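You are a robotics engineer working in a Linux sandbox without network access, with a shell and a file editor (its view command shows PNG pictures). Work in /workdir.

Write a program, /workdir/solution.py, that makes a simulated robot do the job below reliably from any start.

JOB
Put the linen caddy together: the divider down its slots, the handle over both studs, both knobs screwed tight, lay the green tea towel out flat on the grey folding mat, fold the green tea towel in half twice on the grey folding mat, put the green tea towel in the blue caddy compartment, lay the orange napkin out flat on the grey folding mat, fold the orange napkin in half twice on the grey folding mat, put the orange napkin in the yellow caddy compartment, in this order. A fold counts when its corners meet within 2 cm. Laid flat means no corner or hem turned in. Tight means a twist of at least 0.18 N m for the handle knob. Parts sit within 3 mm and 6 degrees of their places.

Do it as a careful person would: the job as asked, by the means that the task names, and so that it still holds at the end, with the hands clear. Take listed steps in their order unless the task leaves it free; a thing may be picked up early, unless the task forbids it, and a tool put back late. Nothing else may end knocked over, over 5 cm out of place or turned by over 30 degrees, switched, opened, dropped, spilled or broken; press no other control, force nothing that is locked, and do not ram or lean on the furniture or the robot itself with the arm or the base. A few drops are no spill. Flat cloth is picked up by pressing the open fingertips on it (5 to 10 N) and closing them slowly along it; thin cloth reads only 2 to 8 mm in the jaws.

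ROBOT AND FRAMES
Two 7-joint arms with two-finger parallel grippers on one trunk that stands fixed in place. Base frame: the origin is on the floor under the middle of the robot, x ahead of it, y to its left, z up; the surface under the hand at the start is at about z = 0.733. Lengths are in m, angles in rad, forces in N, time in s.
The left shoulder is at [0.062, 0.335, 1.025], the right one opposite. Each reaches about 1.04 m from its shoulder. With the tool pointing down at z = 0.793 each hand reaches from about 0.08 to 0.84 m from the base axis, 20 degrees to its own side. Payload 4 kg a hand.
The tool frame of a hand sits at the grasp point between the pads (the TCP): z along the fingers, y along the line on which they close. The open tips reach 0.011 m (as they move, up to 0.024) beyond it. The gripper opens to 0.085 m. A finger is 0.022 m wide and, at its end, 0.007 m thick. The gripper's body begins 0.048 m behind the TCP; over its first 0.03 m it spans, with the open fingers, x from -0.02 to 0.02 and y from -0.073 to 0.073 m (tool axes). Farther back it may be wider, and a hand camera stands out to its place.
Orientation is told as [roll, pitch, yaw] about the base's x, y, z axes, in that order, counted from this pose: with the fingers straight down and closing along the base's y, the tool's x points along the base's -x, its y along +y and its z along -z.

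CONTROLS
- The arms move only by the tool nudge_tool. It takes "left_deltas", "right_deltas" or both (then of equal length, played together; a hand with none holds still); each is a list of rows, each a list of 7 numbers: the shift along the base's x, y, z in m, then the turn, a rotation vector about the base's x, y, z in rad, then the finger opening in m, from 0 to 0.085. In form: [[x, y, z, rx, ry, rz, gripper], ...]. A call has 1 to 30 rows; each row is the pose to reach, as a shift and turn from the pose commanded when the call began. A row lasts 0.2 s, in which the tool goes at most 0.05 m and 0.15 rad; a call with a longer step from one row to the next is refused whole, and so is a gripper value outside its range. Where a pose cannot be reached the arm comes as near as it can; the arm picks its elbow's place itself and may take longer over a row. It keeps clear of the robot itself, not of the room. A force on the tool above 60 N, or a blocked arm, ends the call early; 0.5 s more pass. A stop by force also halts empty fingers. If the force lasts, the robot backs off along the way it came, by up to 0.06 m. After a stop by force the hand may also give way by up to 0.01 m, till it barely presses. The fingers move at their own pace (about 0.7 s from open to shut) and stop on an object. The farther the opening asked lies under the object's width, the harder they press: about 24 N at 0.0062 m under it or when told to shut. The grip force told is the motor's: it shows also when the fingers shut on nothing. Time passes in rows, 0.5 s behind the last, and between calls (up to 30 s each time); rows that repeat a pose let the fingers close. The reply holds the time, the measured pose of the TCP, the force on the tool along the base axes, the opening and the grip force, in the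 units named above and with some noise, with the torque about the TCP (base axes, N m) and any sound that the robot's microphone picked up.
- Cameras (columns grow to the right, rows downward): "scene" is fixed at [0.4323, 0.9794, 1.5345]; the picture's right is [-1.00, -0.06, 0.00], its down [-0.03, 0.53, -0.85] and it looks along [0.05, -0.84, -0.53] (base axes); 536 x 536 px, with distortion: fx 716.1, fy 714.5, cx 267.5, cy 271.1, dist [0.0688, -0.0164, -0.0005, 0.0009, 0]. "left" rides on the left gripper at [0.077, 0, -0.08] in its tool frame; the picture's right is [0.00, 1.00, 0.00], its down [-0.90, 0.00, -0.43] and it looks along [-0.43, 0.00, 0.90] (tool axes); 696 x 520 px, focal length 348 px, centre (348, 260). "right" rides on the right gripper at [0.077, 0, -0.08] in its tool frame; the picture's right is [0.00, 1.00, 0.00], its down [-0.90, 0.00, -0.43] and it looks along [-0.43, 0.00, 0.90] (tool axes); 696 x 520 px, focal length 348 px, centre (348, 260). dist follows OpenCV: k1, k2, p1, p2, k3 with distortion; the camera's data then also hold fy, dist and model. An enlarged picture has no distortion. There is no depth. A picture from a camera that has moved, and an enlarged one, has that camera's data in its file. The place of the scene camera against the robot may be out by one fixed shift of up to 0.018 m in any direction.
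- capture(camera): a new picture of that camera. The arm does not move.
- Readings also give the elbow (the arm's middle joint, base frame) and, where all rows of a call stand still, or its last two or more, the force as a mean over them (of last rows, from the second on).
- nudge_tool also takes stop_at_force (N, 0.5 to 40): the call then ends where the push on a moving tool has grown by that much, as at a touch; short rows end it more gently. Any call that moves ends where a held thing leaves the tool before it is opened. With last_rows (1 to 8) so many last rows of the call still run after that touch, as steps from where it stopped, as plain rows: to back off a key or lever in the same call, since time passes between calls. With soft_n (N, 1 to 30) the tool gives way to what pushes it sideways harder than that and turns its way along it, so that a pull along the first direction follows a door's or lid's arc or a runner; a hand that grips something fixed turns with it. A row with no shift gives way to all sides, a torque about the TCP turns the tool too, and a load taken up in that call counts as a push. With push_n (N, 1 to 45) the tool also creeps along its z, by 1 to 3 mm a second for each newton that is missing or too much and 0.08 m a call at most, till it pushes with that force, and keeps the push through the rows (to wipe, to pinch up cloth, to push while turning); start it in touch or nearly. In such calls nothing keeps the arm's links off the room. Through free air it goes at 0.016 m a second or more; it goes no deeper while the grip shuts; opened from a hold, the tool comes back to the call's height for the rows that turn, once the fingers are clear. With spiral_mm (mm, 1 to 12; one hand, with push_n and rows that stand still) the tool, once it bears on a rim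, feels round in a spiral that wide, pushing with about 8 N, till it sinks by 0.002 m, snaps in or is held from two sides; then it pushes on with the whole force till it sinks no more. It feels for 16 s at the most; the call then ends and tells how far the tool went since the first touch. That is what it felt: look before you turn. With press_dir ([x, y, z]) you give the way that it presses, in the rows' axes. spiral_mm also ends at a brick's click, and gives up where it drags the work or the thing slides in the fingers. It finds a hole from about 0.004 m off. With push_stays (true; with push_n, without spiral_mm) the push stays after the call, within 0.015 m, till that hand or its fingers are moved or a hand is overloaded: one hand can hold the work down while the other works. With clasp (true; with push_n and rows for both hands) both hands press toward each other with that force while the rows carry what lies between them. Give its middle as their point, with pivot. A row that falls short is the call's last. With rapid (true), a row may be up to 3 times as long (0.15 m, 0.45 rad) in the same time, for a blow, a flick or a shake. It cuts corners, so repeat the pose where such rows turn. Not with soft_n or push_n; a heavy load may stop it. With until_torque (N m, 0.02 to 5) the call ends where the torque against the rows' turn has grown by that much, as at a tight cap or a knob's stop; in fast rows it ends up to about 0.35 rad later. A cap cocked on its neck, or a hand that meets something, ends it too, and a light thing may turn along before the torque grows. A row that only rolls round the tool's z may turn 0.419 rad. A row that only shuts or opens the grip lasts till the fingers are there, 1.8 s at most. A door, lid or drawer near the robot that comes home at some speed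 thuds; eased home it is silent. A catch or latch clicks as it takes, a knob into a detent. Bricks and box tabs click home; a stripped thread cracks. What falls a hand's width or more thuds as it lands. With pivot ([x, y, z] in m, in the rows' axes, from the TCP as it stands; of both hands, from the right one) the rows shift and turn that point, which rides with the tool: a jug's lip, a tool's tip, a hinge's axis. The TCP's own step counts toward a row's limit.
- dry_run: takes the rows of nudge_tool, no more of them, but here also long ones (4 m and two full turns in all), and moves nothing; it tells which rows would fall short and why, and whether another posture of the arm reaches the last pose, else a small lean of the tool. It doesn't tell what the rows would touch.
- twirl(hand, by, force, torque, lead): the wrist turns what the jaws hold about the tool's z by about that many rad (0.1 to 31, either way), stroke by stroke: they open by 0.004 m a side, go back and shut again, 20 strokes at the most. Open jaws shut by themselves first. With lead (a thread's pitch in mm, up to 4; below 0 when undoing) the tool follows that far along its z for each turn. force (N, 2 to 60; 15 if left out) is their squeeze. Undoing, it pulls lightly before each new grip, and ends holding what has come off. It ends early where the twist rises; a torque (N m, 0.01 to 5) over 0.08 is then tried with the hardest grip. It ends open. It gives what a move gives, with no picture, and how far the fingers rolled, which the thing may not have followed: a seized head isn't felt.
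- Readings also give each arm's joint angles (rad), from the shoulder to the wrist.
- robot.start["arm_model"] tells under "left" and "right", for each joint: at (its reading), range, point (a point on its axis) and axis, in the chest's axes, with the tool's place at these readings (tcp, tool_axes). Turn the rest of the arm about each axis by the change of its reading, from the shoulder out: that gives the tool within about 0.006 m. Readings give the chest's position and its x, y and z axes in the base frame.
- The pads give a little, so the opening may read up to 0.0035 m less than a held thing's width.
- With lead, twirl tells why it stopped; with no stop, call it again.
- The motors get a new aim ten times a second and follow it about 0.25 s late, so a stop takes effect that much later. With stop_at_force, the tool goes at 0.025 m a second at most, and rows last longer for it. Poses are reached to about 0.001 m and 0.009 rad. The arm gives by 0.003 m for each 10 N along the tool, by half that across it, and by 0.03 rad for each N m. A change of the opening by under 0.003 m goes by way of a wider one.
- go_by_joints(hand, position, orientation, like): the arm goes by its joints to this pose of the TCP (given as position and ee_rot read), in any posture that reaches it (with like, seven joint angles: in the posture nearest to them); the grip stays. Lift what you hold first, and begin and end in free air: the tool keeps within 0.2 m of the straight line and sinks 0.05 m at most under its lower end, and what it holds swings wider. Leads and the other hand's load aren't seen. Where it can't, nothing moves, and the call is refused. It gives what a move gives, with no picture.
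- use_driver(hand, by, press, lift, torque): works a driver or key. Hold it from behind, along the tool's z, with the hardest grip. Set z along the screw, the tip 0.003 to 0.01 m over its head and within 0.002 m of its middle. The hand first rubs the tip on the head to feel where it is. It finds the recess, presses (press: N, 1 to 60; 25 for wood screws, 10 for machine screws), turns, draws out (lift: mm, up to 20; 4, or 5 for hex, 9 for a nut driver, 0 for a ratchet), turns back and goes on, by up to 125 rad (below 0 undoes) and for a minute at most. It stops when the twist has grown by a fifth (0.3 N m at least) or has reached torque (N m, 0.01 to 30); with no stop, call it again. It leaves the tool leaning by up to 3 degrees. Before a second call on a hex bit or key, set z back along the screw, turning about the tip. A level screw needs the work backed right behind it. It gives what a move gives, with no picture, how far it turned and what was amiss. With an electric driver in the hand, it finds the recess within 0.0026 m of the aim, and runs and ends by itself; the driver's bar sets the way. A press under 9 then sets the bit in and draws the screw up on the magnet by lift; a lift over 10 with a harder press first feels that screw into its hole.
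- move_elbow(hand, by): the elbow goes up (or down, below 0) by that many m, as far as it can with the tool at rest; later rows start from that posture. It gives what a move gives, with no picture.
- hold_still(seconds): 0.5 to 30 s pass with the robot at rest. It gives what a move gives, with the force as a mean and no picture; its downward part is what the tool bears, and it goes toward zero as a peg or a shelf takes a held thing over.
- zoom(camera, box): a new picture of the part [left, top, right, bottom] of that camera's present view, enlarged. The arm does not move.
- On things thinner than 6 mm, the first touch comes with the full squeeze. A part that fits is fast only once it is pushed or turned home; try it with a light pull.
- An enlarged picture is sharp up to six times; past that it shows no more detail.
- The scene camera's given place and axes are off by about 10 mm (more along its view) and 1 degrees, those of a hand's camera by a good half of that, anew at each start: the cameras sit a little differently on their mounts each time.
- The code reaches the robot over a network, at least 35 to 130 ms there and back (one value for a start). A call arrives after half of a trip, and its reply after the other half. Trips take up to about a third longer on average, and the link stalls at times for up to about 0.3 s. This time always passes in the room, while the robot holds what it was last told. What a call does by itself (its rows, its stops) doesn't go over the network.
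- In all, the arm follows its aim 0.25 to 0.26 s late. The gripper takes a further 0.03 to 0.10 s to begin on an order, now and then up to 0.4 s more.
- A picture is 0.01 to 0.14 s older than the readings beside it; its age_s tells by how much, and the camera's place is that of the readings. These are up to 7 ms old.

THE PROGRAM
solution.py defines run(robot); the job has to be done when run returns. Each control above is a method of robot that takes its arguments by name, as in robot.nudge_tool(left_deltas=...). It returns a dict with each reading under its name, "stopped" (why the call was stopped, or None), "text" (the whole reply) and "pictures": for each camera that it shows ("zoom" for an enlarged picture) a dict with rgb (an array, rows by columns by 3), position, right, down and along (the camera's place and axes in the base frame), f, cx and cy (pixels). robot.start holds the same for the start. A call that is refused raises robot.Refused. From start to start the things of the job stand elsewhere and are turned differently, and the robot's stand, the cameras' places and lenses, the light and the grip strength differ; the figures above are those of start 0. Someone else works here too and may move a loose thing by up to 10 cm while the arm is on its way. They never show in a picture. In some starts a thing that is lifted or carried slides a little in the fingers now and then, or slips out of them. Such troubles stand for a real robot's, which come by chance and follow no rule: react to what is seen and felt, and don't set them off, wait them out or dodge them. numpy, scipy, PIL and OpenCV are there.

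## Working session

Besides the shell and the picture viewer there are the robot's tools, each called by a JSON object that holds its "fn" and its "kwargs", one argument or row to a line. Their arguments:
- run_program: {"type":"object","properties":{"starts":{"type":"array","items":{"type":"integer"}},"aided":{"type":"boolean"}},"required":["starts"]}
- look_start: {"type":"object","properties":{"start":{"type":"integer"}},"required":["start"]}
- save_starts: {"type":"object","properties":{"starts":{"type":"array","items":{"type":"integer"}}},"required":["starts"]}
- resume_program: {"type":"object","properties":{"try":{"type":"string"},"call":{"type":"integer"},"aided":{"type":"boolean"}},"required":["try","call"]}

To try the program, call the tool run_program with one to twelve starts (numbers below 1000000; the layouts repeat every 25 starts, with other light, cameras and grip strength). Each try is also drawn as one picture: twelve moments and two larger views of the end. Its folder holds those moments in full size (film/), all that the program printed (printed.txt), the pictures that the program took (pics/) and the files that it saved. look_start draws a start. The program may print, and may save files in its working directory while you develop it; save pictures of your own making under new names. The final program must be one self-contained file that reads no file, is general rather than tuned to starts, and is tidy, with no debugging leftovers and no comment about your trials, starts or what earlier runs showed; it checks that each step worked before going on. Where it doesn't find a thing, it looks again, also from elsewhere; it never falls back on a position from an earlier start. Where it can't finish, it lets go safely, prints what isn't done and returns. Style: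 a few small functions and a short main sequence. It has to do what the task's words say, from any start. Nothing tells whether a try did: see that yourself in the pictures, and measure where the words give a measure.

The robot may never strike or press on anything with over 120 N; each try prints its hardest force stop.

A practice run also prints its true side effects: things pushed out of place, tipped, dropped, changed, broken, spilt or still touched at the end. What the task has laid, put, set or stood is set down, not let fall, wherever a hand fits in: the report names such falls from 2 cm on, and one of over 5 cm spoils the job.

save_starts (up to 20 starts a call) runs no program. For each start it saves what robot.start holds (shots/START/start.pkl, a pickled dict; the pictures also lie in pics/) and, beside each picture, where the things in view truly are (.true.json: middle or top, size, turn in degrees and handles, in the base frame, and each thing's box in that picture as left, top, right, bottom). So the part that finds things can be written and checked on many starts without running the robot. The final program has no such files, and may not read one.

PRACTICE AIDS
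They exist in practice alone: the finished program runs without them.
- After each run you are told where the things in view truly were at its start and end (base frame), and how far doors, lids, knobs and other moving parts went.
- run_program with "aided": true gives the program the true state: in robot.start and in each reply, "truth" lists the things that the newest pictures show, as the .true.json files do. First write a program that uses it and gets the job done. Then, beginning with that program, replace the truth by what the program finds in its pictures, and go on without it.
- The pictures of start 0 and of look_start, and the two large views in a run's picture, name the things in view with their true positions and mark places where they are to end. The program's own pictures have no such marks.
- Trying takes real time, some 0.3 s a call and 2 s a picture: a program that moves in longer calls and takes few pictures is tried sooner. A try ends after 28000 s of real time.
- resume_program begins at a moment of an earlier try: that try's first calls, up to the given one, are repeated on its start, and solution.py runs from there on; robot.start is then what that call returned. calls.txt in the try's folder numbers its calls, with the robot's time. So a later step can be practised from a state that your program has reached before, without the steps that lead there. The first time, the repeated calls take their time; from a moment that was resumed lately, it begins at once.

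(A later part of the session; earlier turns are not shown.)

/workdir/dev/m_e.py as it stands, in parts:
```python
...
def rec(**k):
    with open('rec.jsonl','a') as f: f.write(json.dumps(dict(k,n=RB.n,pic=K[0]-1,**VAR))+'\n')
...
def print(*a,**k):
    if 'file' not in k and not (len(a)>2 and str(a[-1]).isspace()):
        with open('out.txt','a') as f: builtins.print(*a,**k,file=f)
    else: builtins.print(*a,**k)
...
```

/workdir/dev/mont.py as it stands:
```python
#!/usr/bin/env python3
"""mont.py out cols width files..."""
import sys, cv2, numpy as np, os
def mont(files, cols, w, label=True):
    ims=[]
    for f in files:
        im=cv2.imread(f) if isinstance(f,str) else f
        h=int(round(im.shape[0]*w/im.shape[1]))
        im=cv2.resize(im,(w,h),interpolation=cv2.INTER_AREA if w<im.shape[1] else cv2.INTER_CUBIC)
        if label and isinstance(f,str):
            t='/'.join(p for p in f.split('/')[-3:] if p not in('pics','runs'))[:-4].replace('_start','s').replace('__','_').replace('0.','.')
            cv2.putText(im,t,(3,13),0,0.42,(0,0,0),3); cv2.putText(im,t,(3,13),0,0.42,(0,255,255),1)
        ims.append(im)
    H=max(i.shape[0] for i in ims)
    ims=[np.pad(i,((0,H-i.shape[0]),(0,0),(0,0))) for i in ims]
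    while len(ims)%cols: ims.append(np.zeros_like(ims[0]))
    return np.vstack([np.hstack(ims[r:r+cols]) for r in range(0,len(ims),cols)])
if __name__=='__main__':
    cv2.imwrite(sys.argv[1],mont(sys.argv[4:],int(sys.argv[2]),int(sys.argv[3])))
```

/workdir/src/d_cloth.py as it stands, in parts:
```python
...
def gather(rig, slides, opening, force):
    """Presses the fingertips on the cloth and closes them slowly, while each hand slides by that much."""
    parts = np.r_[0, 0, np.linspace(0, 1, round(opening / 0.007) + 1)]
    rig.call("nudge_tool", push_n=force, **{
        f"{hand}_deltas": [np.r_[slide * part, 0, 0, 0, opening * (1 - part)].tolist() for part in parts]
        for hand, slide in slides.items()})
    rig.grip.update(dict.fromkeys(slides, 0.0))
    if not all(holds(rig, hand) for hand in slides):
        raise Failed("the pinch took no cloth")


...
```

{"fn": "run_program", "kwargs": {
  "starts": [0,1,2,3,4,5,6,7,9,13,18,20],
  "aided": true
}}

```text
start 0: the program ran to its end; ended at 1117 s after 589 calls; force stops 0; side effects: none; picture: runs/079_start0/film.png
truly, at the start (base frame, m): caddy divider middle [0.62, -0.285, 0.761], turned -97.0 degrees; caddy handle middle [0.44, -0.12, 0.741], turned 177.0 degrees; handle knob middle [0.746, -0.272, 0.744], turned -176.0 degrees; handle knob middle [0.509, -0.248, 0.744], turned 71.0 degrees; green tea towel middle [0.402, 0.168, 0.746], its own corners [[0.376, 0.258, 0.731], [0.34, 0.185, 0.733], [0.513, 0.074, 0.731], [0.547, 0.149, 0.732]], 29% lying open; grey folding mat top [0.55, -0.185, 0.733], turned -90.0 degrees; blue caddy compartment top [0.429, -0.545, 0.736], turned -90.0 degrees; orange napkin middle [0.663, 0.147, 0.747], its own corners [[0.707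, 0.174, 0.731], [0.751, 0.106, 0.731], [0.601, 0.043, 0.731], [0.611, 0.263, 0.731]], 33% lying open; yellow caddy compartment top [0.672, -0.545, 0.736], turned -90.0 degrees; linen caddy middle [0.54, -0.545, 0.805], turned -90.0 degrees; fountain tower middle [0.49, 0.378, 0.797], turned -90.0 degrees; fountain auger middle [0.585, 0.398, 0.819], turned -90.0 degrees; small tier middle [0.375, 0.393, 0.743], turned -90.0 degrees; peg stand middle [0.585, 0.398, 0.741], turned -90.0 degrees
truly, at the end (base frame, m): caddy divider middle [0.565, -0.582, 0.764], turned -83.0 degrees; caddy handle middle [0.565, -0.583, 0.858], turned 97.0 degrees; handle knob middle [0.207, -0.652, 0.741], turned -127.0 degrees; handle knob middle [0.551, -0.467, 0.883], turned 79.0 degrees; green tea towel middle [0.5, -0.039, 0.747], its own corners [[0.514, -0.091, 0.737], [0.515, 0.009, 0.734], [0.441, -0.041, 0.734], [0.529, -0.008, 0.74]], 26% lying open; grey folding mat top [0.55, -0.185, 0.733], turned -90.0 degrees; blue caddy compartment top [0.435, -0.598, 0.736], turned -83.0 degrees; orange napkin middle [0.566, -0.269, 0.739], its own corners [[0.403, -0.326, 0.737], [0.451, -0.215, 0.736], [0.717, -0.324, 0.758], [0.565, -0.208, 0.734]], 41% lying open; yellow caddy compartment top [0.676, -0.57, 0.736], turned -83.0 degrees

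start 1: the program ran to its end; ended at 344 s after 189 calls; force stops 0; side effects: green towel on the floor; picture: runs/079_start1/film.png
truly, at the start (base frame, m): caddy divider middle [0.493, -0.099, 0.761], turned -91.0 degrees; caddy handle middle [0.757, -0.306, 0.741], turned -20.0 degrees; handle knob middle [0.566, -0.368, 0.744], turned -116.0 degrees; handle knob middle [0.688, -0.186, 0.744], turned 131.0 degrees; green tea towel middle [0.49, 0.169, 0.748], its own corners [[0.483, 0.249, 0.731], [0.438, 0.199, 0.742], [0.561, 0.04, 0.734], [0.613, 0.137, 0.731]], 28% lying open; grey folding mat top [0.65, -0.185, 0.733], turned -90.0 degrees; blue caddy compartment top [0.528, -0.545, 0.736], turned -90.0 degrees; orange napkin middle [0.811, 0.151, 0.746], its own corners [[0.842, 0.183, 0.731], [0.9, 0.12, 0.731], [0.824, 0.076, 0.731], [0.718, 0.268, 0.731]], 35% lying open; yellow caddy compartment top [0.771, -0.545, 0.736], turned -90.0 degrees; fountain tower middle [0.59, 0.378, 0.797], turned -90.0 degrees; linen caddy middle [0.64, -0.545, 0.805], turned -90.0 degrees; small tier middle [0.475, 0.393, 0.743], turned -90.0 degrees
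truly, at the end (base frame, m): caddy divider middle [0.662, -0.545, 0.764], turned -90.0 degrees; caddy handle middle [0.304, -0.647, 0.738], turned -90.0 degrees; handle knob middle [0.662, -0.662, 0.883], turned -115.0 degrees; handle knob middle [0.661, -0.428, 0.883], turned 132.0 degrees; green tea towel middle [0.242, 0.176, 0.031], its own corners [[0.152, 0.028, 0.085], [0.309, 0.062, 0.011], [0.285, 0.308, 0.001], [0.305, 0.114, 0.003]], 27% lying open; grey folding mat top [0.65, -0.185, 0.733], turned -90.0 degrees; blue caddy compartment top [0.53, -0.546, 0.736], turned -90.0 degrees; orange napkin middle [0.811, 0.151, 0.746], its own corners [[0.842, 0.183, 0.731], [0.9, 0.12, 0.731], [0.824, 0.076, 0.731], [0.718, 0.268, 0.731]], 35% lying open; yellow caddy compartment top [0.773, -0.545, 0.736], turned -90.0 degrees

start 2: the program ran to its end; ended at 2040 s after 888 calls; force stops 0; side effects: none; picture: runs/079_start2/film.png
truly, at the start (base frame, m): caddy divider middle [0.679, -0.308, 0.761], turned 57.0 degrees; caddy handle middle [0.465, -0.231, 0.741], turned -172.0 degrees; handle knob middle [0.453, -0.333, 0.744], turned 157.0 degrees; handle knob middle [0.592, -0.119, 0.744], turned 13.0 degrees; green tea towel middle [0.382, 0.197, 0.746], its own corners [[0.362, 0.276, 0.731], [0.37, 0.191, 0.731], [0.481, 0.104, 0.731], [0.528, 0.169, 0.732]], 28% lying open; grey folding mat top [0.55, -0.185, 0.733], turned -90.0 degrees; blue caddy compartment top [0.429, -0.545, 0.736], turned -90.0 degrees; orange napkin middle [0.668, 0.143, 0.747], its own corners [[0.712, 0.17, 0.73], [0.757, 0.099, 0.731], [0.667, 0.044, 0.731], [0.588, 0.252, 0.731]], 27% lying open; yellow caddy compartment top [0.672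, -0.545, 0.736], turned -90.0 degrees; fountain tower middle [0.49, 0.378, 0.797], turned -90.0 degrees; linen caddy middle [0.54, -0.545, 0.805], turned -90.0 degrees; fountain auger middle [0.585, 0.398, 0.819], turned -90.0 degrees; small tier middle [0.375, 0.393, 0.743], turned -90.0 degrees
truly, at the end (base frame, m): caddy divider middle [0.576, -0.551, 0.764], turned 86.0 degrees; caddy handle middle [0.576, -0.55, 0.858], turned -94.0 degrees; handle knob middle [0.569, -0.667, 0.883], turned 153.0 degrees; handle knob middle [0.584, -0.434, 0.883], turned -8.0 degrees; green tea towel middle [0.418, -0.542, 0.743], its own corners [[0.329, -0.466, 0.76], [0.335, -0.47, 0.748], [0.327, -0.465, 0.745], [0.329, -0.489, 0.755]], 24% lying open; grey folding mat top [0.55, -0.185, 0.733], turned -90.0 degrees; blue caddy compartment top [0.445, -0.542, 0.736], turned -94.0 degrees; orange napkin middle [0.722, -0.533, 0.746], its own corners [[0.757, -0.456, 0.772], [0.727, -0.462, 0.773], [0.635, -0.454, 0.737], [0.661, -0.487, 0.739]], 23% lying open; yellow caddy compartment top [0.688, -0.558, 0.736], turned -94.0 degrees; linen caddy middle [0.556, -0.549, 0.805], turned -94.0 degrees

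start 3: the program ran to its end; ended at 1166 s after 505 calls; force stops 0; side effects: none; picture: runs/079_start3/film.png
truly, at the start (base frame, m): caddy divider middle [0.616, -0.199, 0.761], turned 92.0 degrees; caddy handle middle [0.417, -0.148, 0.741], turned -90.0 degrees; handle knob middle [0.462, -0.345, 0.744], turned -47.0 degrees; handle knob middle [0.624, -0.361, 0.744], turned -37.0 degrees; green tea towel middle [0.408, 0.165, 0.746], its own corners [[0.402, 0.256, 0.731], [0.363, 0.202, 0.735], [0.502, 0.066, 0.731], [0.533, 0.121, 0.732]], 28% lying open; grey folding mat top [0.55, -0.185, 0.733], turned -90.0 degrees; blue caddy compartment top [0.429, -0.545, 0.736], turned -90.0 degrees; orange napkin middle [0.716, 0.169, 0.75], its own corners [[0.747, 0.2, 0.73], [0.798, 0.142, 0.758], [0.791, 0.128, 0.751], [0.62, 0.226, 0.731]], 23% lying open; yellow caddy compartment top [0.672, -0.545, 0.736], turned -90.0 degrees; fountain tower middle [0.49, 0.378, 0.797], turned -90.0 degrees; fountain auger middle [0.585, 0.398, 0.819], turned -90.0 degrees; peg stand middle [0.585, 0.398, 0.741], turned -90.0 degrees; linen caddy middle [0.54, -0.545, 0.805], turned -90.0 degrees; small tier middle [0.375, 0.393, 0.743], turned -90.0 degrees; medium tier middle [0.475, 0.483, 0.743], turned -90.0 degrees
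truly, at the end (base frame, m): caddy divider middle [0.625, -0.536, 0.764], turned 90.0 degrees; caddy handle middle [0.625, -0.537, 0.858], turned -90.0 degrees; handle knob middle [0.625, -0.654, 0.883], turned -46.0 degrees; handle knob middle [0.625, -0.42, 0.883], turned -65.0 degrees; green tea towel middle [0.556, -0.146, 0.735], its own corners [[0.36, -0.303, 0.738], [0.373, -0.041, 0.734], [0.749, 0.007, 0.745], [0.769, -0.277, 0.741]], 98% lying open; grey folding mat top [0.55, -0.185, 0.733], turned -90.0 degrees; blue caddy compartment top [0.493, -0.537, 0.736], turned -90.0 degrees; orange napkin middle [0.716, 0.169, 0.75], its own corners [[0.747, 0.2, 0.73], [0.798, 0.142, 0.758], [0.791, 0.127, 0.751], [0.62, 0.226, 0.731]], 23% lying open; yellow caddy compartment top [0.736, -0.537, 0.736], turned -90.0 degrees; fountain tower middle [0.49, 0.378, 0.797], turned -90.0 degrees; fountain auger middle [0.585, 0.398, 0.819], turned -90.0 degrees

start 4: the program ran to its end; ended at 1692 s after 756 calls; force stops 0; side effects: none; picture: runs/079_start4/film.png
truly, at the start (base frame, m): caddy divider middle [0.607, -0.256, 0.761], turned 86.0 degrees; caddy handle middle [0.525, -0.199, 0.741], turned -83.0 degrees; handle knob middle [0.325, -0.331, 0.744], turned -94.0 degrees; handle knob middle [0.415, -0.331, 0.744], turned 4.0 degrees; green tea towel middle [0.407, 0.102, 0.747], its own corners [[0.407, 0.204, 0.731], [0.355, 0.132, 0.732], [0.487, -0.01, 0.734], [0.545, 0.071, 0.732]], 29% lying open; grey folding mat top [0.55, -0.185, 0.733], turned -90.0 degrees; blue caddy compartment top [0.429, -0.545, 0.736], turned -90.0 degrees; orange napkin middle [0.68, 0.177, 0.747], its own corners [[0.723, 0.195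, 0.731], [0.762, 0.117, 0.742], [0.734, 0.135, 0.746], [0.599, 0.295, 0.731]], 30% lying open; yellow caddy compartment top [0.672, -0.545, 0.736], turned -90.0 degrees; fountain tower middle [0.49, 0.378, 0.797], turned -90.0 degrees; linen caddy middle [0.54, -0.545, 0.805], turned -90.0 degrees; fountain auger middle [0.585, 0.398, 0.819], turned -90.0 degrees; peg stand middle [0.585, 0.398, 0.741], turned -90.0 degrees; small tier middle [0.375, 0.393, 0.743], turned -90.0 degrees
truly, at the end (base frame, m): caddy divider middle [0.559, -0.544, 0.764], turned 90.0 degrees; caddy handle middle [0.559, -0.544, 0.858], turned -90.0 degrees; handle knob middle [0.558, -0.661, 0.883], turned -95.0 degrees; handle knob middle [0.558, -0.427, 0.883], turned 2.0 degrees; green tea towel middle [0.406, -0.507, 0.752], its own corners [[0.357, -0.416, 0.767], [0.353, -0.404, 0.762], [0.286, -0.504, 0.788], [0.304, -0.487, 0.757]], 27% lying open; grey folding mat top [0.55, -0.185, 0.733], turned -90.0 degrees; blue caddy compartment top [0.427, -0.544, 0.736], turned -90.0 degrees; orange napkin middle [0.688, -0.528, 0.742], its own corners [[0.614, -0.448, 0.739], [0.643, -0.457, 0.748], [0.634, -0.44, 0.745], [0.645, -0.455, 0.746]], 26% lying open; yellow caddy compartment top [0.67, -0.544, 0.736], turned -90.0 degrees; linen caddy middle [0.538, -0.544, 0.805], turned -90.0 degrees; fountain tower middle [0.49, 0.378, 0.797], turned -90.0 degrees; fountain crown middle [0.35, 0.498, 0.742], turned -90.0 degrees; small tier middle [0.375, 0.393, 0.743], turned -90.0 degrees; fountain auger middle [0.585, 0.398, 0.819], turned -90.0 degrees; medium tier middle [0.475, 0.483, 0.743], turned -90.0 degrees; tier spacer middle [0.34, 0.593, 0.738], turned -90.0 degrees

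start 5: the program ran to its end; ended at 1311 s after 635 calls; force stops 0; side effects: none; picture: runs/079_start5/film.png
truly, at the start (base frame, m): caddy divider middle [0.449, -0.08, 0.761], turned 27.0 degrees; caddy handle middle [0.47, -0.251, 0.741], turned 169.0 degrees; handle knob middle [0.662, -0.28, 0.744], turned 158.0 degrees; handle knob middle [0.444, -0.179, 0.744], turned 81.0 degrees; green tea towel middle [0.416, 0.168, 0.745], its own corners [[0.386, 0.25, 0.731], [0.356, 0.184, 0.732], [0.512, 0.089, 0.731], [0.561, 0.181, 0.732]], 31% lying open; grey folding mat top [0.55, -0.185, 0.733], turned -90.0 degrees; blue caddy compartment top [0.429, -0.545, 0.736], turned -90.0 degrees; orange napkin middle [0.651, 0.185, 0.747], its own corners [[0.693, 0.212, 0.731], [0.738, 0.15, 0.741], [0.661, 0.105, 0.731], [0.58, 0.3, 0.731]], 27% lying open; yellow caddy compartment top [0.672, -0.545, 0.736], turned -90.0 degrees; linen caddy middle [0.54, -0.545, 0.805], turned -90.0 degrees; fountain tower middle [0.49, 0.378, 0.797], turned -90.0 degrees; fountain auger middle [0.585, 0.398, 0.819], turned -90.0 degrees; small tier middle [0.375, 0.393, 0.743], turned -90.0 degrees
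truly, at the end (base frame, m): caddy divider middle [0.558, -0.547, 0.764], turned 90.0 degrees; caddy handle middle [0.559, -0.546, 0.858], turned 90.0 degrees; handle knob middle [0.558, -0.664, 0.883], turned 159.0 degrees; handle knob middle [0.559, -0.43, 0.883], turned 79.0 degrees; green tea towel middle [0.588, -0.116, 0.735], its own corners [[0.796, 0.01, 0.748], [0.762, -0.246, 0.748], [0.374, -0.249, 0.734], [0.407, 0.024, 0.734]], 98% lying open; grey folding mat top [0.55, -0.185, 0.733], turned -90.0 degrees; blue caddy compartment top [0.427, -0.546, 0.736], turned -90.0 degrees; orange napkin middle [0.651, 0.185, 0.747], its own corners [[0.693, 0.212, 0.731], [0.738, 0.15, 0.741], [0.661, 0.105, 0.731], [0.58, 0.3, 0.731]], 27% lying open; yellow caddy compartment top [0.67, -0.547, 0.736], turned -90.0 degrees

start 6: the program ran to its end; ended at 2859 s after 1259 calls; force stops 0; side effects: none; picture: runs/079_start6/film.png
truly, at the start (base frame, m): caddy divider middle [0.769, -0.275, 0.761], turned -43.0 degrees; caddy handle middle [0.668, -0.131, 0.741], turned -6.0 degrees; handle knob middle [0.518, -0.296, 0.744], turned 41.0 degrees; handle knob middle [0.634, -0.26, 0.744], turned 119.0 degrees; green tea towel middle [0.492, 0.18, 0.747], its own corners [[0.475, 0.269, 0.731], [0.44, 0.197, 0.732], [0.589, 0.089, 0.731], [0.626, 0.186, 0.732]], 28% lying open; grey folding mat top [0.65, -0.185, 0.733], turned -90.0 degrees; blue caddy compartment top [0.529, -0.545, 0.736], turned -90.0 degrees; orange napkin middle [0.76, 0.183, 0.749], its own corners [[0.788, 0.201, 0.73], [0.819, 0.133, 0.734], [0.832, 0.182, 0.75], [0.663, 0.271, 0.731]], 24% lying open; yellow caddy compartment top [0.772, -0.545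, 0.736], turned -90.0 degrees; fountain tower middle [0.59, 0.378, 0.797], turned -90.0 degrees; fountain auger middle [0.685, 0.398, 0.819], turned -90.0 degrees; small tier middle [0.475, 0.393, 0.743], turned -90.0 degrees; peg stand middle [0.685, 0.398, 0.741], turned -90.0 degrees; medium tier middle [0.575, 0.483, 0.743], turned -90.0 degrees; linen caddy middle [0.64, -0.545, 0.805], turned -90.0 degrees
truly, at the end (base frame, m): caddy divider middle [0.685, -0.537, 0.764], turned -92.0 degrees; caddy handle middle [0.685, -0.537, 0.858], turned -92.0 degrees; handle knob middle [0.68, -0.654, 0.883], turned 40.0 degrees; handle knob middle [0.689, -0.42, 0.883], turned 100.0 degrees; green tea towel middle [0.515, -0.54, 0.744], its own corners [[0.445, -0.455, 0.76], [0.439, -0.485, 0.763], [0.438, -0.482, 0.772], [0.433, -0.46, 0.763]], 24% lying open; grey folding mat top [0.65, -0.185, 0.733], turned -90.0 degrees; blue caddy compartment top [0.553, -0.532, 0.736], turned -92.0 degrees; orange napkin middle [0.787, -0.235, 0.736], its own corners [[0.72, -0.155, 0.734], [0.716, -0.167, 0.741], [0.7, -0.178, 0.738], [0.711, -0.168, 0.734]], 28% lying open; yellow caddy compartment top [0.796, -0.542, 0.736], turned -92.0 degrees; linen caddy middle [0.665, -0.536, 0.805], turned -92.0 degrees; fountain crown middle [0.45, 0.498, 0.742], turned -90.0 degrees

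start 7: the program ran to its end; ended at 1402 s after 625 calls; force stops 0; side effects: none; picture: runs/079_start7/film.png
truly, at the start (base frame, m): caddy divider middle [0.564, -0.271, 0.761], turned -97.0 degrees; caddy handle middle [0.43, -0.231, 0.741], turned -79.0 degrees; handle knob middle [0.334, -0.358, 0.744], turned -124.0 degrees; handle knob middle [0.668, -0.239, 0.744], turned 10.0 degrees; green tea towel middle [0.318, 0.119, 0.748], its own corners [[0.287, 0.209, 0.731], [0.264, 0.139, 0.733], [0.431, 0.073, 0.731], [0.446, 0.096, 0.734]], 25% lying open; grey folding mat top [0.5, -0.185, 0.733], turned -90.0 degrees; blue caddy compartment top [0.378, -0.545, 0.736], turned -90.0 degrees; orange napkin middle [0.617, 0.185, 0.747], its own corners [[0.651, 0.216, 0.73], [0.685, 0.138, 0.741], [0.636, 0.082, 0.736], [0.532, 0.273, 0.73]], 26% lying open; yellow caddy compartment top [0.621, -0.545, 0.736], turned -90.0 degrees; linen caddy middle [0.49, -0.545, 0.805], turned -90.0 degrees; fountain tower middle [0.44, 0.378, 0.797], turned -90.0 degrees
truly, at the end (base frame, m): caddy divider middle [0.512, -0.549, 0.764], turned -89.0 degrees; caddy handle middle [0.512, -0.549, 0.858], turned -89.0 degrees; handle knob middle [0.514, -0.666, 0.883], turned -124.0 degrees; handle knob middle [0.51, -0.432, 0.883], turned 13.0 degrees; green tea towel middle [0.541, -0.099, 0.735], its own corners [[0.744, -0.243, 0.75], [0.725, 0.021, 0.734], [0.336, 0.049, 0.743], [0.345, -0.231, 0.752]], 98% lying open; grey folding mat top [0.5, -0.185, 0.733], turned -90.0 degrees; blue caddy compartment top [0.38, -0.551, 0.736], turned -89.0 degrees; orange napkin middle [0.617, 0.185, 0.746], its own corners [[0.651, 0.216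, 0.73], [0.685, 0.138, 0.741], [0.635, 0.082, 0.735], [0.532, 0.273, 0.73]], 27% lying open; yellow caddy compartment top [0.623, -0.547, 0.736], turned -89.0 degrees; fountain auger middle [0.535, 0.397, 0.819], turned -90.0 degrees; fountain tower middle [0.44, 0.378, 0.797], turned -90.0 degrees; linen caddy middle [0.492, -0.549, 0.805], turned -89.0 degrees

start 9: the program ran to its end; ended at 1395 s after 578 calls; force stops 0; side effects: none; picture: runs/079_start9/film.png
truly, at the start (base frame, m): caddy divider middle [0.718, -0.275, 0.761], turned 72.0 degrees; caddy handle middle [0.589, -0.363, 0.741], turned -67.0 degrees; handle knob middle [0.374, -0.434, 0.744], turned -52.0 degrees; handle knob middle [0.489, -0.448, 0.744], turned -150.0 degrees; green tea towel middle [0.375, 0.083, 0.747], its own corners [[0.39, 0.169, 0.731], [0.328, 0.125, 0.741], [0.415, -0.046, 0.731], [0.496, 0.02, 0.731]], 27% lying open; grey folding mat top [0.55, -0.285, 0.733], turned -90.0 degrees; blue caddy compartment top [0.428, -0.645, 0.736], turned -90.0 degrees; orange napkin middle [0.705, 0.073, 0.749], its own corners [[0.728, 0.104, 0.731], [0.787, 0.076, 0.76], [0.766, 0.039, 0.745], [0.589, 0.104, 0.731]], 27% lying open; yellow caddy compartment top [0.671, -0.645, 0.736], turned -90.0 degrees; linen caddy middle [0.54, -0.645, 0.805], turned -90.0 degrees; fountain tower middle [0.49, 0.278, 0.797], turned -90.0 degrees; small tier middle [0.375, 0.293, 0.743], turned -90.0 degrees
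truly, at the end (base frame, m): caddy divider middle [0.6, -0.637, 0.764], turned 88.0 degrees; caddy handle middle [0.601, -0.636, 0.858], turned -92.0 degrees; handle knob middle [0.595, -0.754, 0.883], turned -50.0 degrees; handle knob middle [0.604, -0.521, 0.883], turned 179.0 degrees; green tea towel middle [0.539, -0.172, 0.744], its own corners [[0.536, -0.103, 0.739], [0.411, 0.005, 0.74], [0.551, -0.213, 0.734], [0.648, -0.374, 0.739]], 52% lying open; grey folding mat top [0.55, -0.285, 0.733], turned -90.0 degrees; blue caddy compartment top [0.468, -0.633, 0.736], turned -92.0 degrees; orange napkin middle [0.705, 0.073, 0.749], its own corners [[0.728, 0.104, 0.731], [0.787, 0.076, 0.76], [0.766, 0.039, 0.745], [0.589, 0.104, 0.731]], 27% lying open; yellow caddy compartment top [0.711, -0.642, 0.736], turned -92.0 degrees; linen caddy middle [0.58, -0.637, 0.805], turned -92.0 degrees

start 13: the program ran to its end; ended at 1587 s after 675 calls; force stops 0; side effects: none; picture: runs/079_start13/film.png
truly, at the start (base frame, m): caddy divider middle [0.807, -0.251, 0.761], turned 108.0 degrees; caddy handle middle [0.673, -0.198, 0.741], turned -82.0 degrees; handle knob middle [0.495, -0.312, 0.744], turned 7.0 degrees; handle knob middle [0.539, -0.108, 0.744], turned -45.0 degrees; green tea towel middle [0.46, 0.109, 0.749], its own corners [[0.414, 0.198, 0.731], [0.39, 0.12, 0.735], [0.566, 0.042, 0.734], [0.525, 0.144, 0.746]], 26% lying open; grey folding mat top [0.6, -0.185, 0.733], turned -90.0 degrees; blue caddy compartment top [0.479, -0.545, 0.736], turned -90.0 degrees; orange napkin middle [0.727, 0.17, 0.747], its own corners [[0.776, 0.181, 0.731], [0.76, 0.088, 0.766], [0.756, 0.096, 0.74], [0.664, 0.256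, 0.731]], 25% lying open; yellow caddy compartment top [0.722, -0.545, 0.736], turned -90.0 degrees; fountain tower middle [0.54, 0.378, 0.797], turned -90.0 degrees; fountain auger middle [0.635, 0.398, 0.819], turned -90.0 degrees; linen caddy middle [0.59, -0.545, 0.805], turned -90.0 degrees; small tier middle [0.425, 0.393, 0.743], turned -90.0 degrees; peg stand middle [0.635, 0.398, 0.741], turned -90.0 degrees
truly, at the end (base frame, m): caddy divider middle [0.61, -0.542, 0.764], turned 89.0 degrees; caddy handle middle [0.609, -0.541, 0.858], turned -91.0 degrees; handle knob middle [0.607, -0.658, 0.883], turned 7.0 degrees; handle knob middle [0.612, -0.424, 0.883], turned -45.0 degrees; green tea towel middle [0.464, -0.517, 0.741], its own corners [[0.358, -0.444, 0.74], [0.377, -0.437, 0.741], [0.377, -0.442, 0.737], [0.357, -0.477, 0.738]], 28% lying open; grey folding mat top [0.6, -0.185, 0.733], turned -90.0 degrees; blue caddy compartment top [0.478, -0.539, 0.736], turned -91.0 degrees; orange napkin middle [0.736, -0.514, 0.741], its own corners [[0.696, -0.437, 0.775], [0.697, -0.436, 0.774], [0.64, -0.46, 0.737], [0.652, -0.467, 0.738]], 26% lying open; yellow caddy compartment top [0.721, -0.543, 0.736], turned -91.0 degrees; linen caddy middle [0.59, -0.541, 0.805], turned -91.0 degrees; fountain tower middle [0.54, 0.378, 0.797], turned -90.0 degrees; fountain crown middle [0.4, 0.498, 0.742], turned -90.0 degrees; small tier middle [0.425, 0.393, 0.743], turned -90.0 degrees; tier spacer middle [0.39, 0.593, 0.738], turned -90.0 degrees; medium tier middle [0.525, 0.483, 0.743], turned -90.0 degrees; fountain auger middle [0.635, 0.398, 0.819], turned -90.0 degrees

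start 18: the program ran to its end; ended at 2284 s after 976 calls; force stops 0; side effects: none; picture: runs/079_start18/film.png
truly, at the start (base frame, m): caddy divider middle [0.667, -0.311, 0.761], turned 86.0 degrees; caddy handle middle [0.563, -0.224, 0.741], turned -112.0 degrees; handle knob middle [0.515, -0.396, 0.744], turned 141.0 degrees; handle knob middle [0.457, -0.306, 0.744], turned 106.0 degrees; green tea towel middle [0.394, 0.093, 0.746], its own corners [[0.374, 0.182, 0.731], [0.339, 0.116, 0.732], [0.481, 0.004, 0.731], [0.53, 0.047, 0.731]], 29% lying open; grey folding mat top [0.55, -0.235, 0.733], turned -90.0 degrees; blue caddy compartment top [0.428, -0.595, 0.736], turned -90.0 degrees; orange napkin middle [0.637, 0.137, 0.749], its own corners [[0.676, 0.165, 0.73], [0.726, 0.102, 0.731], [0.64, 0.072, 0.731], [0.557, 0.252, 0.731]], 31% lying open; yellow caddy compartment top [0.671, -0.595, 0.736], turned -90.0 degrees; linen caddy middle [0.54, -0.595, 0.805], turned -90.0 degrees; fountain tower middle [0.49, 0.328, 0.797], turned -90.0 degrees; small tier middle [0.375, 0.343, 0.743], turned -90.0 degrees; fountain auger middle [0.585, 0.347, 0.819], turned -90.0 degrees
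truly, at the end (base frame, m): caddy divider middle [0.559, -0.597, 0.764], turned 90.0 degrees; caddy handle middle [0.559, -0.596, 0.858], turned -90.0 degrees; handle knob middle [0.559, -0.713, 0.883], turned 140.0 degrees; handle knob middle [0.559, -0.479, 0.883], turned 106.0 degrees; green tea towel middle [0.417, -0.584, 0.741], its own corners [[0.324, -0.505, 0.752], [0.322, -0.517, 0.74], [0.326, -0.518, 0.737], [0.325, -0.522, 0.749]], 27% lying open; grey folding mat top [0.55, -0.235, 0.733], turned -90.0 degrees; blue caddy compartment top [0.428, -0.596, 0.736], turned -90.0 degrees; orange napkin middle [0.576, -0.189, 0.737], its own corners [[0.388, -0.266, 0.734], [0.642, -0.352, 0.734], [0.605, -0.109, 0.735], [0.514, 0.006, 0.748]], 76% lying open; yellow caddy compartment top [0.671, -0.596, 0.736], turned -90.0 degrees; linen caddy middle [0.539, -0.596, 0.805], turned -90.0 degrees; fountain tower middle [0.49, 0.328, 0.797], turned -90.0 degrees

start 20: the program ran to its end; ended at 1568 s after 710 calls; force stops 0; side effects: none; picture: runs/079_start20/film.png
truly, at the start (base frame, m): caddy divider middle [0.577, -0.195, 0.761], turned 94.0 degrees; caddy handle middle [0.329, -0.192, 0.741], turned -100.0 degrees; handle knob middle [0.443, -0.157, 0.744], turned 69.0 degrees; handle knob middle [0.432, -0.334, 0.744], turned -70.0 degrees; green tea towel middle [0.351, 0.122, 0.747], its own corners [[0.332, 0.21, 0.731], [0.307, 0.143, 0.731], [0.44, 0.016, 0.731], [0.489, 0.082, 0.732]], 29% lying open; grey folding mat top [0.5, -0.235, 0.733], turned -90.0 degrees; blue caddy compartment top [0.379, -0.595, 0.736], turned -90.0 degrees; orange napkin middle [0.65, 0.127, 0.746], its own corners [[0.686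, 0.146, 0.731], [0.724, 0.081, 0.736], [0.712, 0.067, 0.735], [0.568, 0.227, 0.731]], 28% lying open; yellow caddy compartment top [0.622, -0.595, 0.736], turned -90.0 degrees; linen caddy middle [0.49, -0.595, 0.805], turned -90.0 degrees; fountain tower middle [0.44, 0.328, 0.797], turned -90.0 degrees; fountain auger middle [0.535, 0.348, 0.819], turned -90.0 degrees; peg stand middle [0.535, 0.348, 0.741], turned -90.0 degrees; small tier middle [0.325, 0.343, 0.743], turned -90.0 degrees
truly, at the end (base frame, m): caddy divider middle [0.51, -0.595, 0.764], turned 90.0 degrees; caddy handle middle [0.511, -0.595, 0.858], turned -90.0 degrees; handle knob middle [0.511, -0.712, 0.883], turned 114.0 degrees; handle knob middle [0.51, -0.478, 0.883], turned -71.0 degrees; green tea towel middle [0.368, -0.597, 0.741], its own corners [[0.277, -0.502, 0.737], [0.272, -0.534, 0.742], [0.271, -0.534, 0.741], [0.292, -0.519, 0.739]], 27% lying open; grey folding mat top [0.5, -0.235, 0.733], turned -90.0 degrees; blue caddy compartment top [0.379, -0.595, 0.736], turned -90.0 degrees; orange napkin middle [0.636, -0.578, 0.741], its own corners [[0.567, -0.494, 0.741], [0.568, -0.502, 0.737], [0.576, -0.501, 0.747], [0.577, -0.496, 0.742]], 24% lying open; yellow caddy compartment top [0.622, -0.595, 0.736], turned -90.0 degrees; linen caddy middle [0.491, -0.595, 0.805], turned -90.0 degrees; fountain tower middle [0.44, 0.328, 0.797], turned -90.0 degrees; fountain auger middle [0.535, 0.348, 0.819], turned -90.0 degrees; peg stand middle [0.535, 0.348, 0.741], turned -90.0 degrees
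```

```bash
cd /workdir && cat > dev/recs.py <<'EOF'
#!/usr/bin/env python3
import sys,json,glob
run,what=sys.argv[1:3]; keys=sys.argv[3].split(','); rows=[]
for f in sorted(glob.glob(f'/workdir/runs/{run}_start*/rec.jsonl')):
    for l in open(f):
        r=json.loads(l)
        if r['what']==what: rows.append([str(r.get(k)).replace(' ','').replace('0.0','.0') for k in keys]+[f.split('start')[1].split('/')[0]+f":{r['pic']}@{r['n']}"])
for r in sorted(rows): print(*r)
EOF
chmod +x dev/recs.py; dev/recs.py 079 flat high,cloth,ep,looks,o,top,sides; echo; dev/recs.py 079 f1 cloth,open1,ep,w,m,sides,stray; echo; dev/recs.py 079 f2 open2,inset,cloth,ep,w,m,rel,sides; echo; dev/recs.py 079 in stow_in,stow_up,cloth,w,m,rel,top; dev/recs.py 079 fail why
```

```text
False green 0 11 1.0 12 [288,407,291,411] 18:10@251
False green 0 6 0.99 6 [286,409,290,409] 4:5@176
False green 0 9 0.99 12 [289,408,291,413] 9:8@201
False green 1 12 1.0 17 [289,411,290,409] 20:31@414
False green 1 15 1.0 13 [290,408,287,412] 2:34@581
False green 1 4 0.99 14 [286,407,289,410] 18:20@366
False green 1 4 0.99 15 [285,407,291,412] 4:15@292
False green 1 6 0.99 15 [289,411,285,408] 13:24@460
False orange 0 20 0.98 20 [311,309,309,313] 18:46@659
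False orange 0 6 0.98 12 [306,312,313,311] 20:43@553
False orange 1 20 0.98 16 [310,308,309,311] 6:78@1200
False orange 1 9 0.98 18 [309,311,312,304] 4:49@696
True green 0 11 0.99 16 [290,401,289,397] 6:10@262
True green 0 13 1.0 9 [288,407,289,407] 13:12@318
True green 0 5 0.99 11 [288,407,291,412] 3:4@166
True green 1 16 0.99 13 [289,407,289,404] 6:32@584
True orange 0 7 0.97 14 [302,312,314,309] 2:47@725
True orange 1 2 0.98 11 [306,310,314,311] 13:38@618
True orange 1 3 0.98 10 [310,306,311,309] 20:52@651
True orange 1 3 0.98 14 [304,310,311,311] 2:56@831

green .044 0 [2.1,2.2] _m3,9 [291,201,290,205] 4 4:6@193
green .044 0 [2.2,2.7] _m5,9 [291,203,292,203] 3 18:11@268
green .044 0 [2.5,2.0] _m8,16 [294,204,290,204] 4 3:5@183
green .044 0 [5.2,2.5] _m9,3 [290,204,291,204] 3 13:13@335
green .052 0 [2.5,2.4] _m6,14 [297,199,288,203] 7 6:11@279
green .052 0 [2.6,2.2] _m5,22 [296,203,288,203] 5 9:9@218
green .052 1 [2.0,2.4] _m5,1 [293,202,291,203] 5 20:32@431
green .052 1 [2.2,2.2] _m10,11 [293,200,289,203] 3 2:35@598
green .052 1 [2.5,2.3] _m7,11 [294,202,287,203] 8 13:25@477
green .052 1 [2.5,2.4] _m9,11 [297,201,285,200] 5 6:33@601
green .052 1 [2.5,2.6] _m11,17 [298,208,289,187] 6 18:21@383
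green .052 1 [2.6,1.8] _m30,47 [314,217,295,184] 23 4:16@309
orange .044 0 [1.8,2.1] _m2,3 [314,154,315,157] 5 18:47@676
orange .044 0 [1.9,1.9] _m8,4 [312,157,311,155] 5 20:44@570
orange .044 1 [2.0,2.2]  [312,152,322,156] 11 2:57@848
orange .052 0 [2.0,1.8] _m1,9 [311,153,313,157] 4 2:48@742
orange .052 1 [1.9,2.2] _m16,22 [315,158,318,146] 27 4:50@713
orange .052 1 [2.1,2.0] _m8,7 [316,154,313,156] 5 13:39@635
orange .052 1 [5.0,1.9] _m10,4 [319,154,309,158] 7 6:79@1217
orange .052 1 [5.8,1.6] _m23,20 [331,156,315,152] 14 20:53@668

.045 .013 green 0 [3.5,2.1]  [[48,90,9],[162,77,9],[110,20,4]] [224,152,205,117] 3:7@207
.045 .013 green 0 [5.5,6.7] _m13 [[-5,-4,-10],[-5,-3,-11],[3,-7,-10]] [205,147,203,146] 13:15@359
.045 .013 orange 1 [2.4,6.3] _m80 [[-46,60,0],[-44,60,0],[1,-5,0]] [185,177,144,192] 13:41@659
.052 .013 green 1 [3.1,5.5] _m38 [[-19,5,-2],[13,-1,2],[18,-3,1]] [204,165,201,143] 20:34@455
.052 .013 orange 0 [8.8,2.4] _m21 [[-8,-3,-2],[-7,3,-2],[2,15,-2]] [148,155,151,168] 18:49@700
.052 .013 orange 1 [2.3,3.3] _m27 [[1,-1,-6],[3,-5,-6],[26,-3,-6]] [160,163,153,152] 20:55@692
.052 .013 orange 1 [2.4,1.8]  [[82,90,0],[96,74,-1],[125,-9,-1]] [154,147,161,137] 2:59@872
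.052 .024 green 0 [2.0,8.1] _m26 [[-24,9,4],[-23,9,2],[-20,15,-2]] [211,154,203,149] 18:13@292
.052 .024 green 0 [5.7,5.4] _m27 [[-7,-4,-6],[-8,-5,-9],[16,-17,-9]] [215,147,203,146] 6:13@303
.052 .024 green 0 [7.7,8.1] _m16 [[-4,2,0],[0,-5,-7],[5,-6,-11]] [207,147,203,146] 9:11@242
.052 .024 green 1 [6.4,6.9] _m33 [[-17,3,0],[-22,25,2],[-16,24,0]] [225,142,208,159] 13:27@501
.052 .024 green 1 [7.9,4.3] _m17 [[-15,1,0],[-3,0,-9],[-4,5,-12]] [210,149,198,144] 18:23@407
.052 .024 orange 0 [1.9,2.5] _m14 [[-4,4,-4],[-9,6,-9],[1,-1,-9]] [159,153,153,160] 20:46@594
.052 .024 orange 1 [7.3,2.7] _m33 [[-8,-2,-4],[0,9,2],[11,-20,-8]] [165,172,152,151] 4:52@738
.084 .013 green 1 [5.8,3.8] _m31 [[5,4,-3],[-25,3,-12],[-3,-5,-15]] [208,166,201,130] 6:35@625
.084 .013 orange 0 [2.5,2.6] _m19 [[0,3,-1],[-13,4,-2],[4,-4,-2]] [162,166,153,155] 2:50@766
.084 .024 green 0 [3.9,6.2] _m28 [[-5,4,-1],[-2,-5,-1],[16,-14,-3]] [219,154,198,132] 4:8@217
.084 .024 green 1 [3.5,8.3] _m22 [[-21,-7,3],[-18,4,0],[-15,-1,-6]] [202,152,197,138] 2:37@622
.084 .024 green 1 [6.9,8.5] _m3,41 [[55,93,0],[57,95,1],[40,10,0]] [220,151,207,169] 4:18@333
.084 .024 orange 1 [2.3,6.5] _m30 [[-7,17,2],[-19,23,-4],[-5,12,-4]] [175,174,149,155] 6:81@1243

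.025 .0 green 6.0 _m33 [[-15,17,-2],[-20,-15,3],[-21,-15,2]] 29 20:37@473
.025 .0 green 8.9 _m42 [[19,36,12],[19,35,10],[25,33,0]] 30 18:16@310
.025 .0 orange 1.6 _m61 [[26,46,4],[26,55,1],[19,42,0]] 22 20:49@612
.025 .03 green 7.3 _m20 [[-1,17,3],[-3,5,-9],[1,4,-12]] 23 18:26@425
.04 .0 green 10.5 _m31 [[1,-3,-9],[7,27,-12],[-5,22,-9]] 38 6:38@643
.04 .0 green 10.5 _m45 [[1,33,2],[20,40,3],[20,35,-1]] 28 13:30@519
.04 .0 green 4.0 _m21 [[-2,8,-9],[3,15,-8],[0,18,-10]] 31 13:18@377
.04 .0 green 5.0 _m23 [[5,12,-1],[-9,13,-2],[-17,6,-6]] 40 4:11@235
.04 .0 orange 2.3 _m25 [[9,13,1],[11,22,1],[10,20,-1]] 27 2:53@784
.04 .0 orange 7.0 _m30 [[-12,20,6],[-20,20,9],[-21,12,-6]] 33 18:52@718
.04 .03 green 3.2 _m26 [[0,23,5],[6,19,-7],[-2,24,-10]] 33 2:40@640
.04 .03 green 3.6 _m47 [[-8,10,18],[-23,13,28],[-34,13,29]] 42 9:14@260
.04 .03 green 7.1 _m23 [[-3,18,-5],[-4,19,-6],[-15,-1,-11]] 25 6:16@321
.04 .03 orange 2.5 _m13 [[1,5,-5],[-9,7,-6],[-8,-1,-10]] 34 20:58@710
.04 .03 orange 3.8 _m33 [[-9,17,-3],[2,2,-2],[-29,9,-9]] 35 4:55@756
amovewascutshort(stoppedinrow4(righthand):theheldthingleftthetool;thecommandedposeisnowthemeasuredone) 6:83@1257
amovewascutshort(stoppedinrow6(righthand):thearmwasblocked(handontheotherarm);thecommandedposeisnowthemeasuredone) 13:36@593
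thegreenteatoweldoesnotcometolieflat 0:19@386
thegreenteatoweldoesnotcometolieflat 0:39@587
thegreenteatoweldoesnotcometolieflat 20:19@297
thegreenteatoweldoesnotcometolieflat 2:19@389
thegreenteatoweldoesnotcometolieflat 3:28@503
thegreenteatoweldoesnotcometolieflat 5:19@363
thegreenteatoweldoesnotcometolieflat 5:39@633
thegreenteatoweldoesnotcometolieflat 7:19@385
thegreenteatoweldoesnotcometolieflat 7:39@623
thegreenteatoweldoesnotcometolieflat 9:34@576
thegreenteatowelisnowheretobeseen 1:2@177
thegreenteatowelisnowheretobeseen 1:2@187
theorangenapkindoesnotcometolieflat 18:72@974
theorangenapkindoesnotcometolieflat 4:40@610
theorangenapkindoesnotcometolieflat 6:58@891
```

```bash
cd /workdir; for s in 0 1 5 7 20 18; do echo "== $s"; tr '\n' ' ' < runs/079_start$s/out.txt | sed -E 's/Trying again: //g; s/a move was cut short \(stopped in row [0-9]* //g; s/the held thing left the tool; the commanded pose is now the measured one\)/LOST/g; s/the pinch took no cloth/MISS/g; s/@[0-9]*//g; s/ hand//g; s/  */ /g' | cut -c1-620; echo; done; dev/mont.py view/a.png 7 200 runs/079_start5/v{00..13}*.png runs/079_start7/v{00..13}*.png runs/079_start0/v{00..13}*.png
```

```text
== 0
handle knob0 the knob did not go into its placele knob0 the knob did not go into its place |0 o29 r6.0 |1 o41 r4.4 |2 o30 r2.3 |3 o27_m25,56 r4.8 |4 o30 r2.8 |5 o46 l2.1 r6.6 (right): LOST. |6 o41 r8.7 (right): LOST. |7 o40 r2.5 |8 o44_m56,42 l2.1 r2.6 t40 |9 o58 r1.7 l2.2 t39 |10 o98 |11 o99 r2.2 l1.7 t39 |12 o100 l2.3 r2.7 t27 |13 o98 |14 o98 |15 o98 r2.4 l1.5 t28 (left): LOST. |16 o21 r6.6 |17 o17 r6.7 |18 o20_m76 r6.0 (right): LOST. |19 o22_m97 r4.4 FAILED 386 the green tea towel does not come to lie flat |20 o19 r24.9 MISS. |21 o19 r8.7 |22 o17 r1.5 |23 o17_m82 r5.3 |24 o19_m54,40 r5.5 |25 o25 r5.0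 |26 o18 r

== 1
caddyle commanded pose is now the measured one) caddyle thele did not go into its place |0 o28 r0.0 MISS. |1 o28 r0.0 MISS. |2 o27 r0.8 (right): LOST. FAILED 177 the green tea towel is nowhere to be seen FAILED 187 the green tea towel is nowhere to be seen 

== 5
|0 o31 r2.8 |1 o42 l1.5 r7.3 (right): LOST. |2 o49 r2.0 l2.2 t26 |3 o96 |4 o97 r1.9 l1.9 t28 |5 o96 r1.5 l1.7 t26 |6 o98 |7 o100 |8 o100 r2.0 l2.0 t26 |9 o99 the arm does not get to the cloth. |10 o99 the arm does not get to the cloth. |11 o99 r0.0 MISS. |12 o99 the arm does not get to the cloth. |13 o99 the arm does not get to the cloth. |14 o99 r1.4 l2.3 t26 |15 o99 |16 o99 |17 o100 r2.3 l1.6 t25 |18 o99 the arm does not get to the cloth. |19 o99 the arm does not get to the cloth. FAILED 363 the green tea towel does not come to lie flat |20 o99 the arm does not get to the cloth. |21 o99 the arm does not get to 

== 7
|0 o25 r4.1 |1 o30 r2.6 |2 o24 r0.0 MISS. |3 o25 r2.4 |4 o47 r7.6 |5 o29 r6.3 |6 o35 l1.7 r6.2 t28 |7 o42 r7.6 l7.8 (left): LOST. |8 o37 l2.5 r8.1 (right): LOST. |9 o47 l2.3 r2.7 t27 |10 o87 r9.8 l2.6 t28 |11 o88 r2.0 l5.9 (left): LOST. |12 o47 l2.7 r2.3 t42 |13 o59 r6.1 |14 o37 l7.9 r2.6 (left): LOST. |15 o41 r2.5 l2.4 t37 |16 o96 |17 o97 |18 o97 l2.3 r1.9 t27 |19 o99 FAILED 385 the green tea towel does not come to lie flat |20 o99 |21 o99 |22 o98 r1.4 the arm does not get to the cloth. |23 o97 the arm does not get to the cloth. |24 o97 the arm does not get to the cloth. |25 o97 r1.4 the arm does not get to the 

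== 20
handle knob0 commanded pose is now the measured one) |0 o29 r3.5 |1 o48 l2.1 r1.8 t36 |2 o97 |3 o98 the cloth lies where thes cannot get at it. |4 o98 l1.7 r1.6 t26 |5 o98 |6 o99 |7 o99 r0.2 MISS. |8 o99 |9 o99 |10 o99 r0.1 MISS. |11 o99 |12 o99 |13 o99 r0.2 MISS. |14 o99 |15 o99 |16 o99 r0.0 MISS. |17 o99 |18 o99 |19 o99 r0.1 MISS. FAILED 297 the green tea towel does not come to lie flat |20 o99 |21 o99 |22 o99 r0.0 MISS. |23 o99 |24 o99 |25 o99 r2.2 l1.8 t25 |26 o98 |27 o100 |28 o100 r2.0 l1.6 t26 |29 o99 |30 o99 |31 o100 FLAT l2.0 r2.4 |32 o51_m5,1 |33 o51_m4,2 l3.1 r5.5 |34 o28_m38 |36 o28_m39 r6.0 IN _m33 |3

== 18
|0 o29 r3.5 |1 o34 l2.3 r1.6 t36 |2 o44 r7.2 |3 o43 l11.0 r7.3 t38 |4 o53 l2.3 r1.5 t34 |5 o81 l2.2 r2.1 t26 |6 o99 |7 o99 r2.4 l2.4 t26 |8 o98 |9 o98 r2.2 l1.6 t27 |10 o100 FLAT l2.2 r2.7 |11 o52_m5,9 |12 o51_m5,9 l2.0 r8.1 |13 o26_m26 |15 o27_m26 r8.9 IN _m42 r1.9 |17 o41 r2.6 l2.0 t39 |18 o98 |19 o98 l2.0 r1.9 t26 |20 o99 FLAT l2.5 r2.6 |21 o50_m11,17 |22 o50_m10,18 l7.9 r4.3 |23 o26_m17 |25 o26_m16 r7.3 IN _m20 |27 o31 r6.6 |28 o35 r1.9 l1.8 t21 |29 o86 r1.4 l0.0 MISS. |30 o85 r1.6 l1.8 t29 |31 o97 |32 o100 |33 o100 r0.1 MISS. |34 o99 |35 o99 |36 o99 r1.7 l1.8 t30 |37 o33 l6.9 r2.2 t29 |38 o44 r3.2 |39 o32 r6
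```

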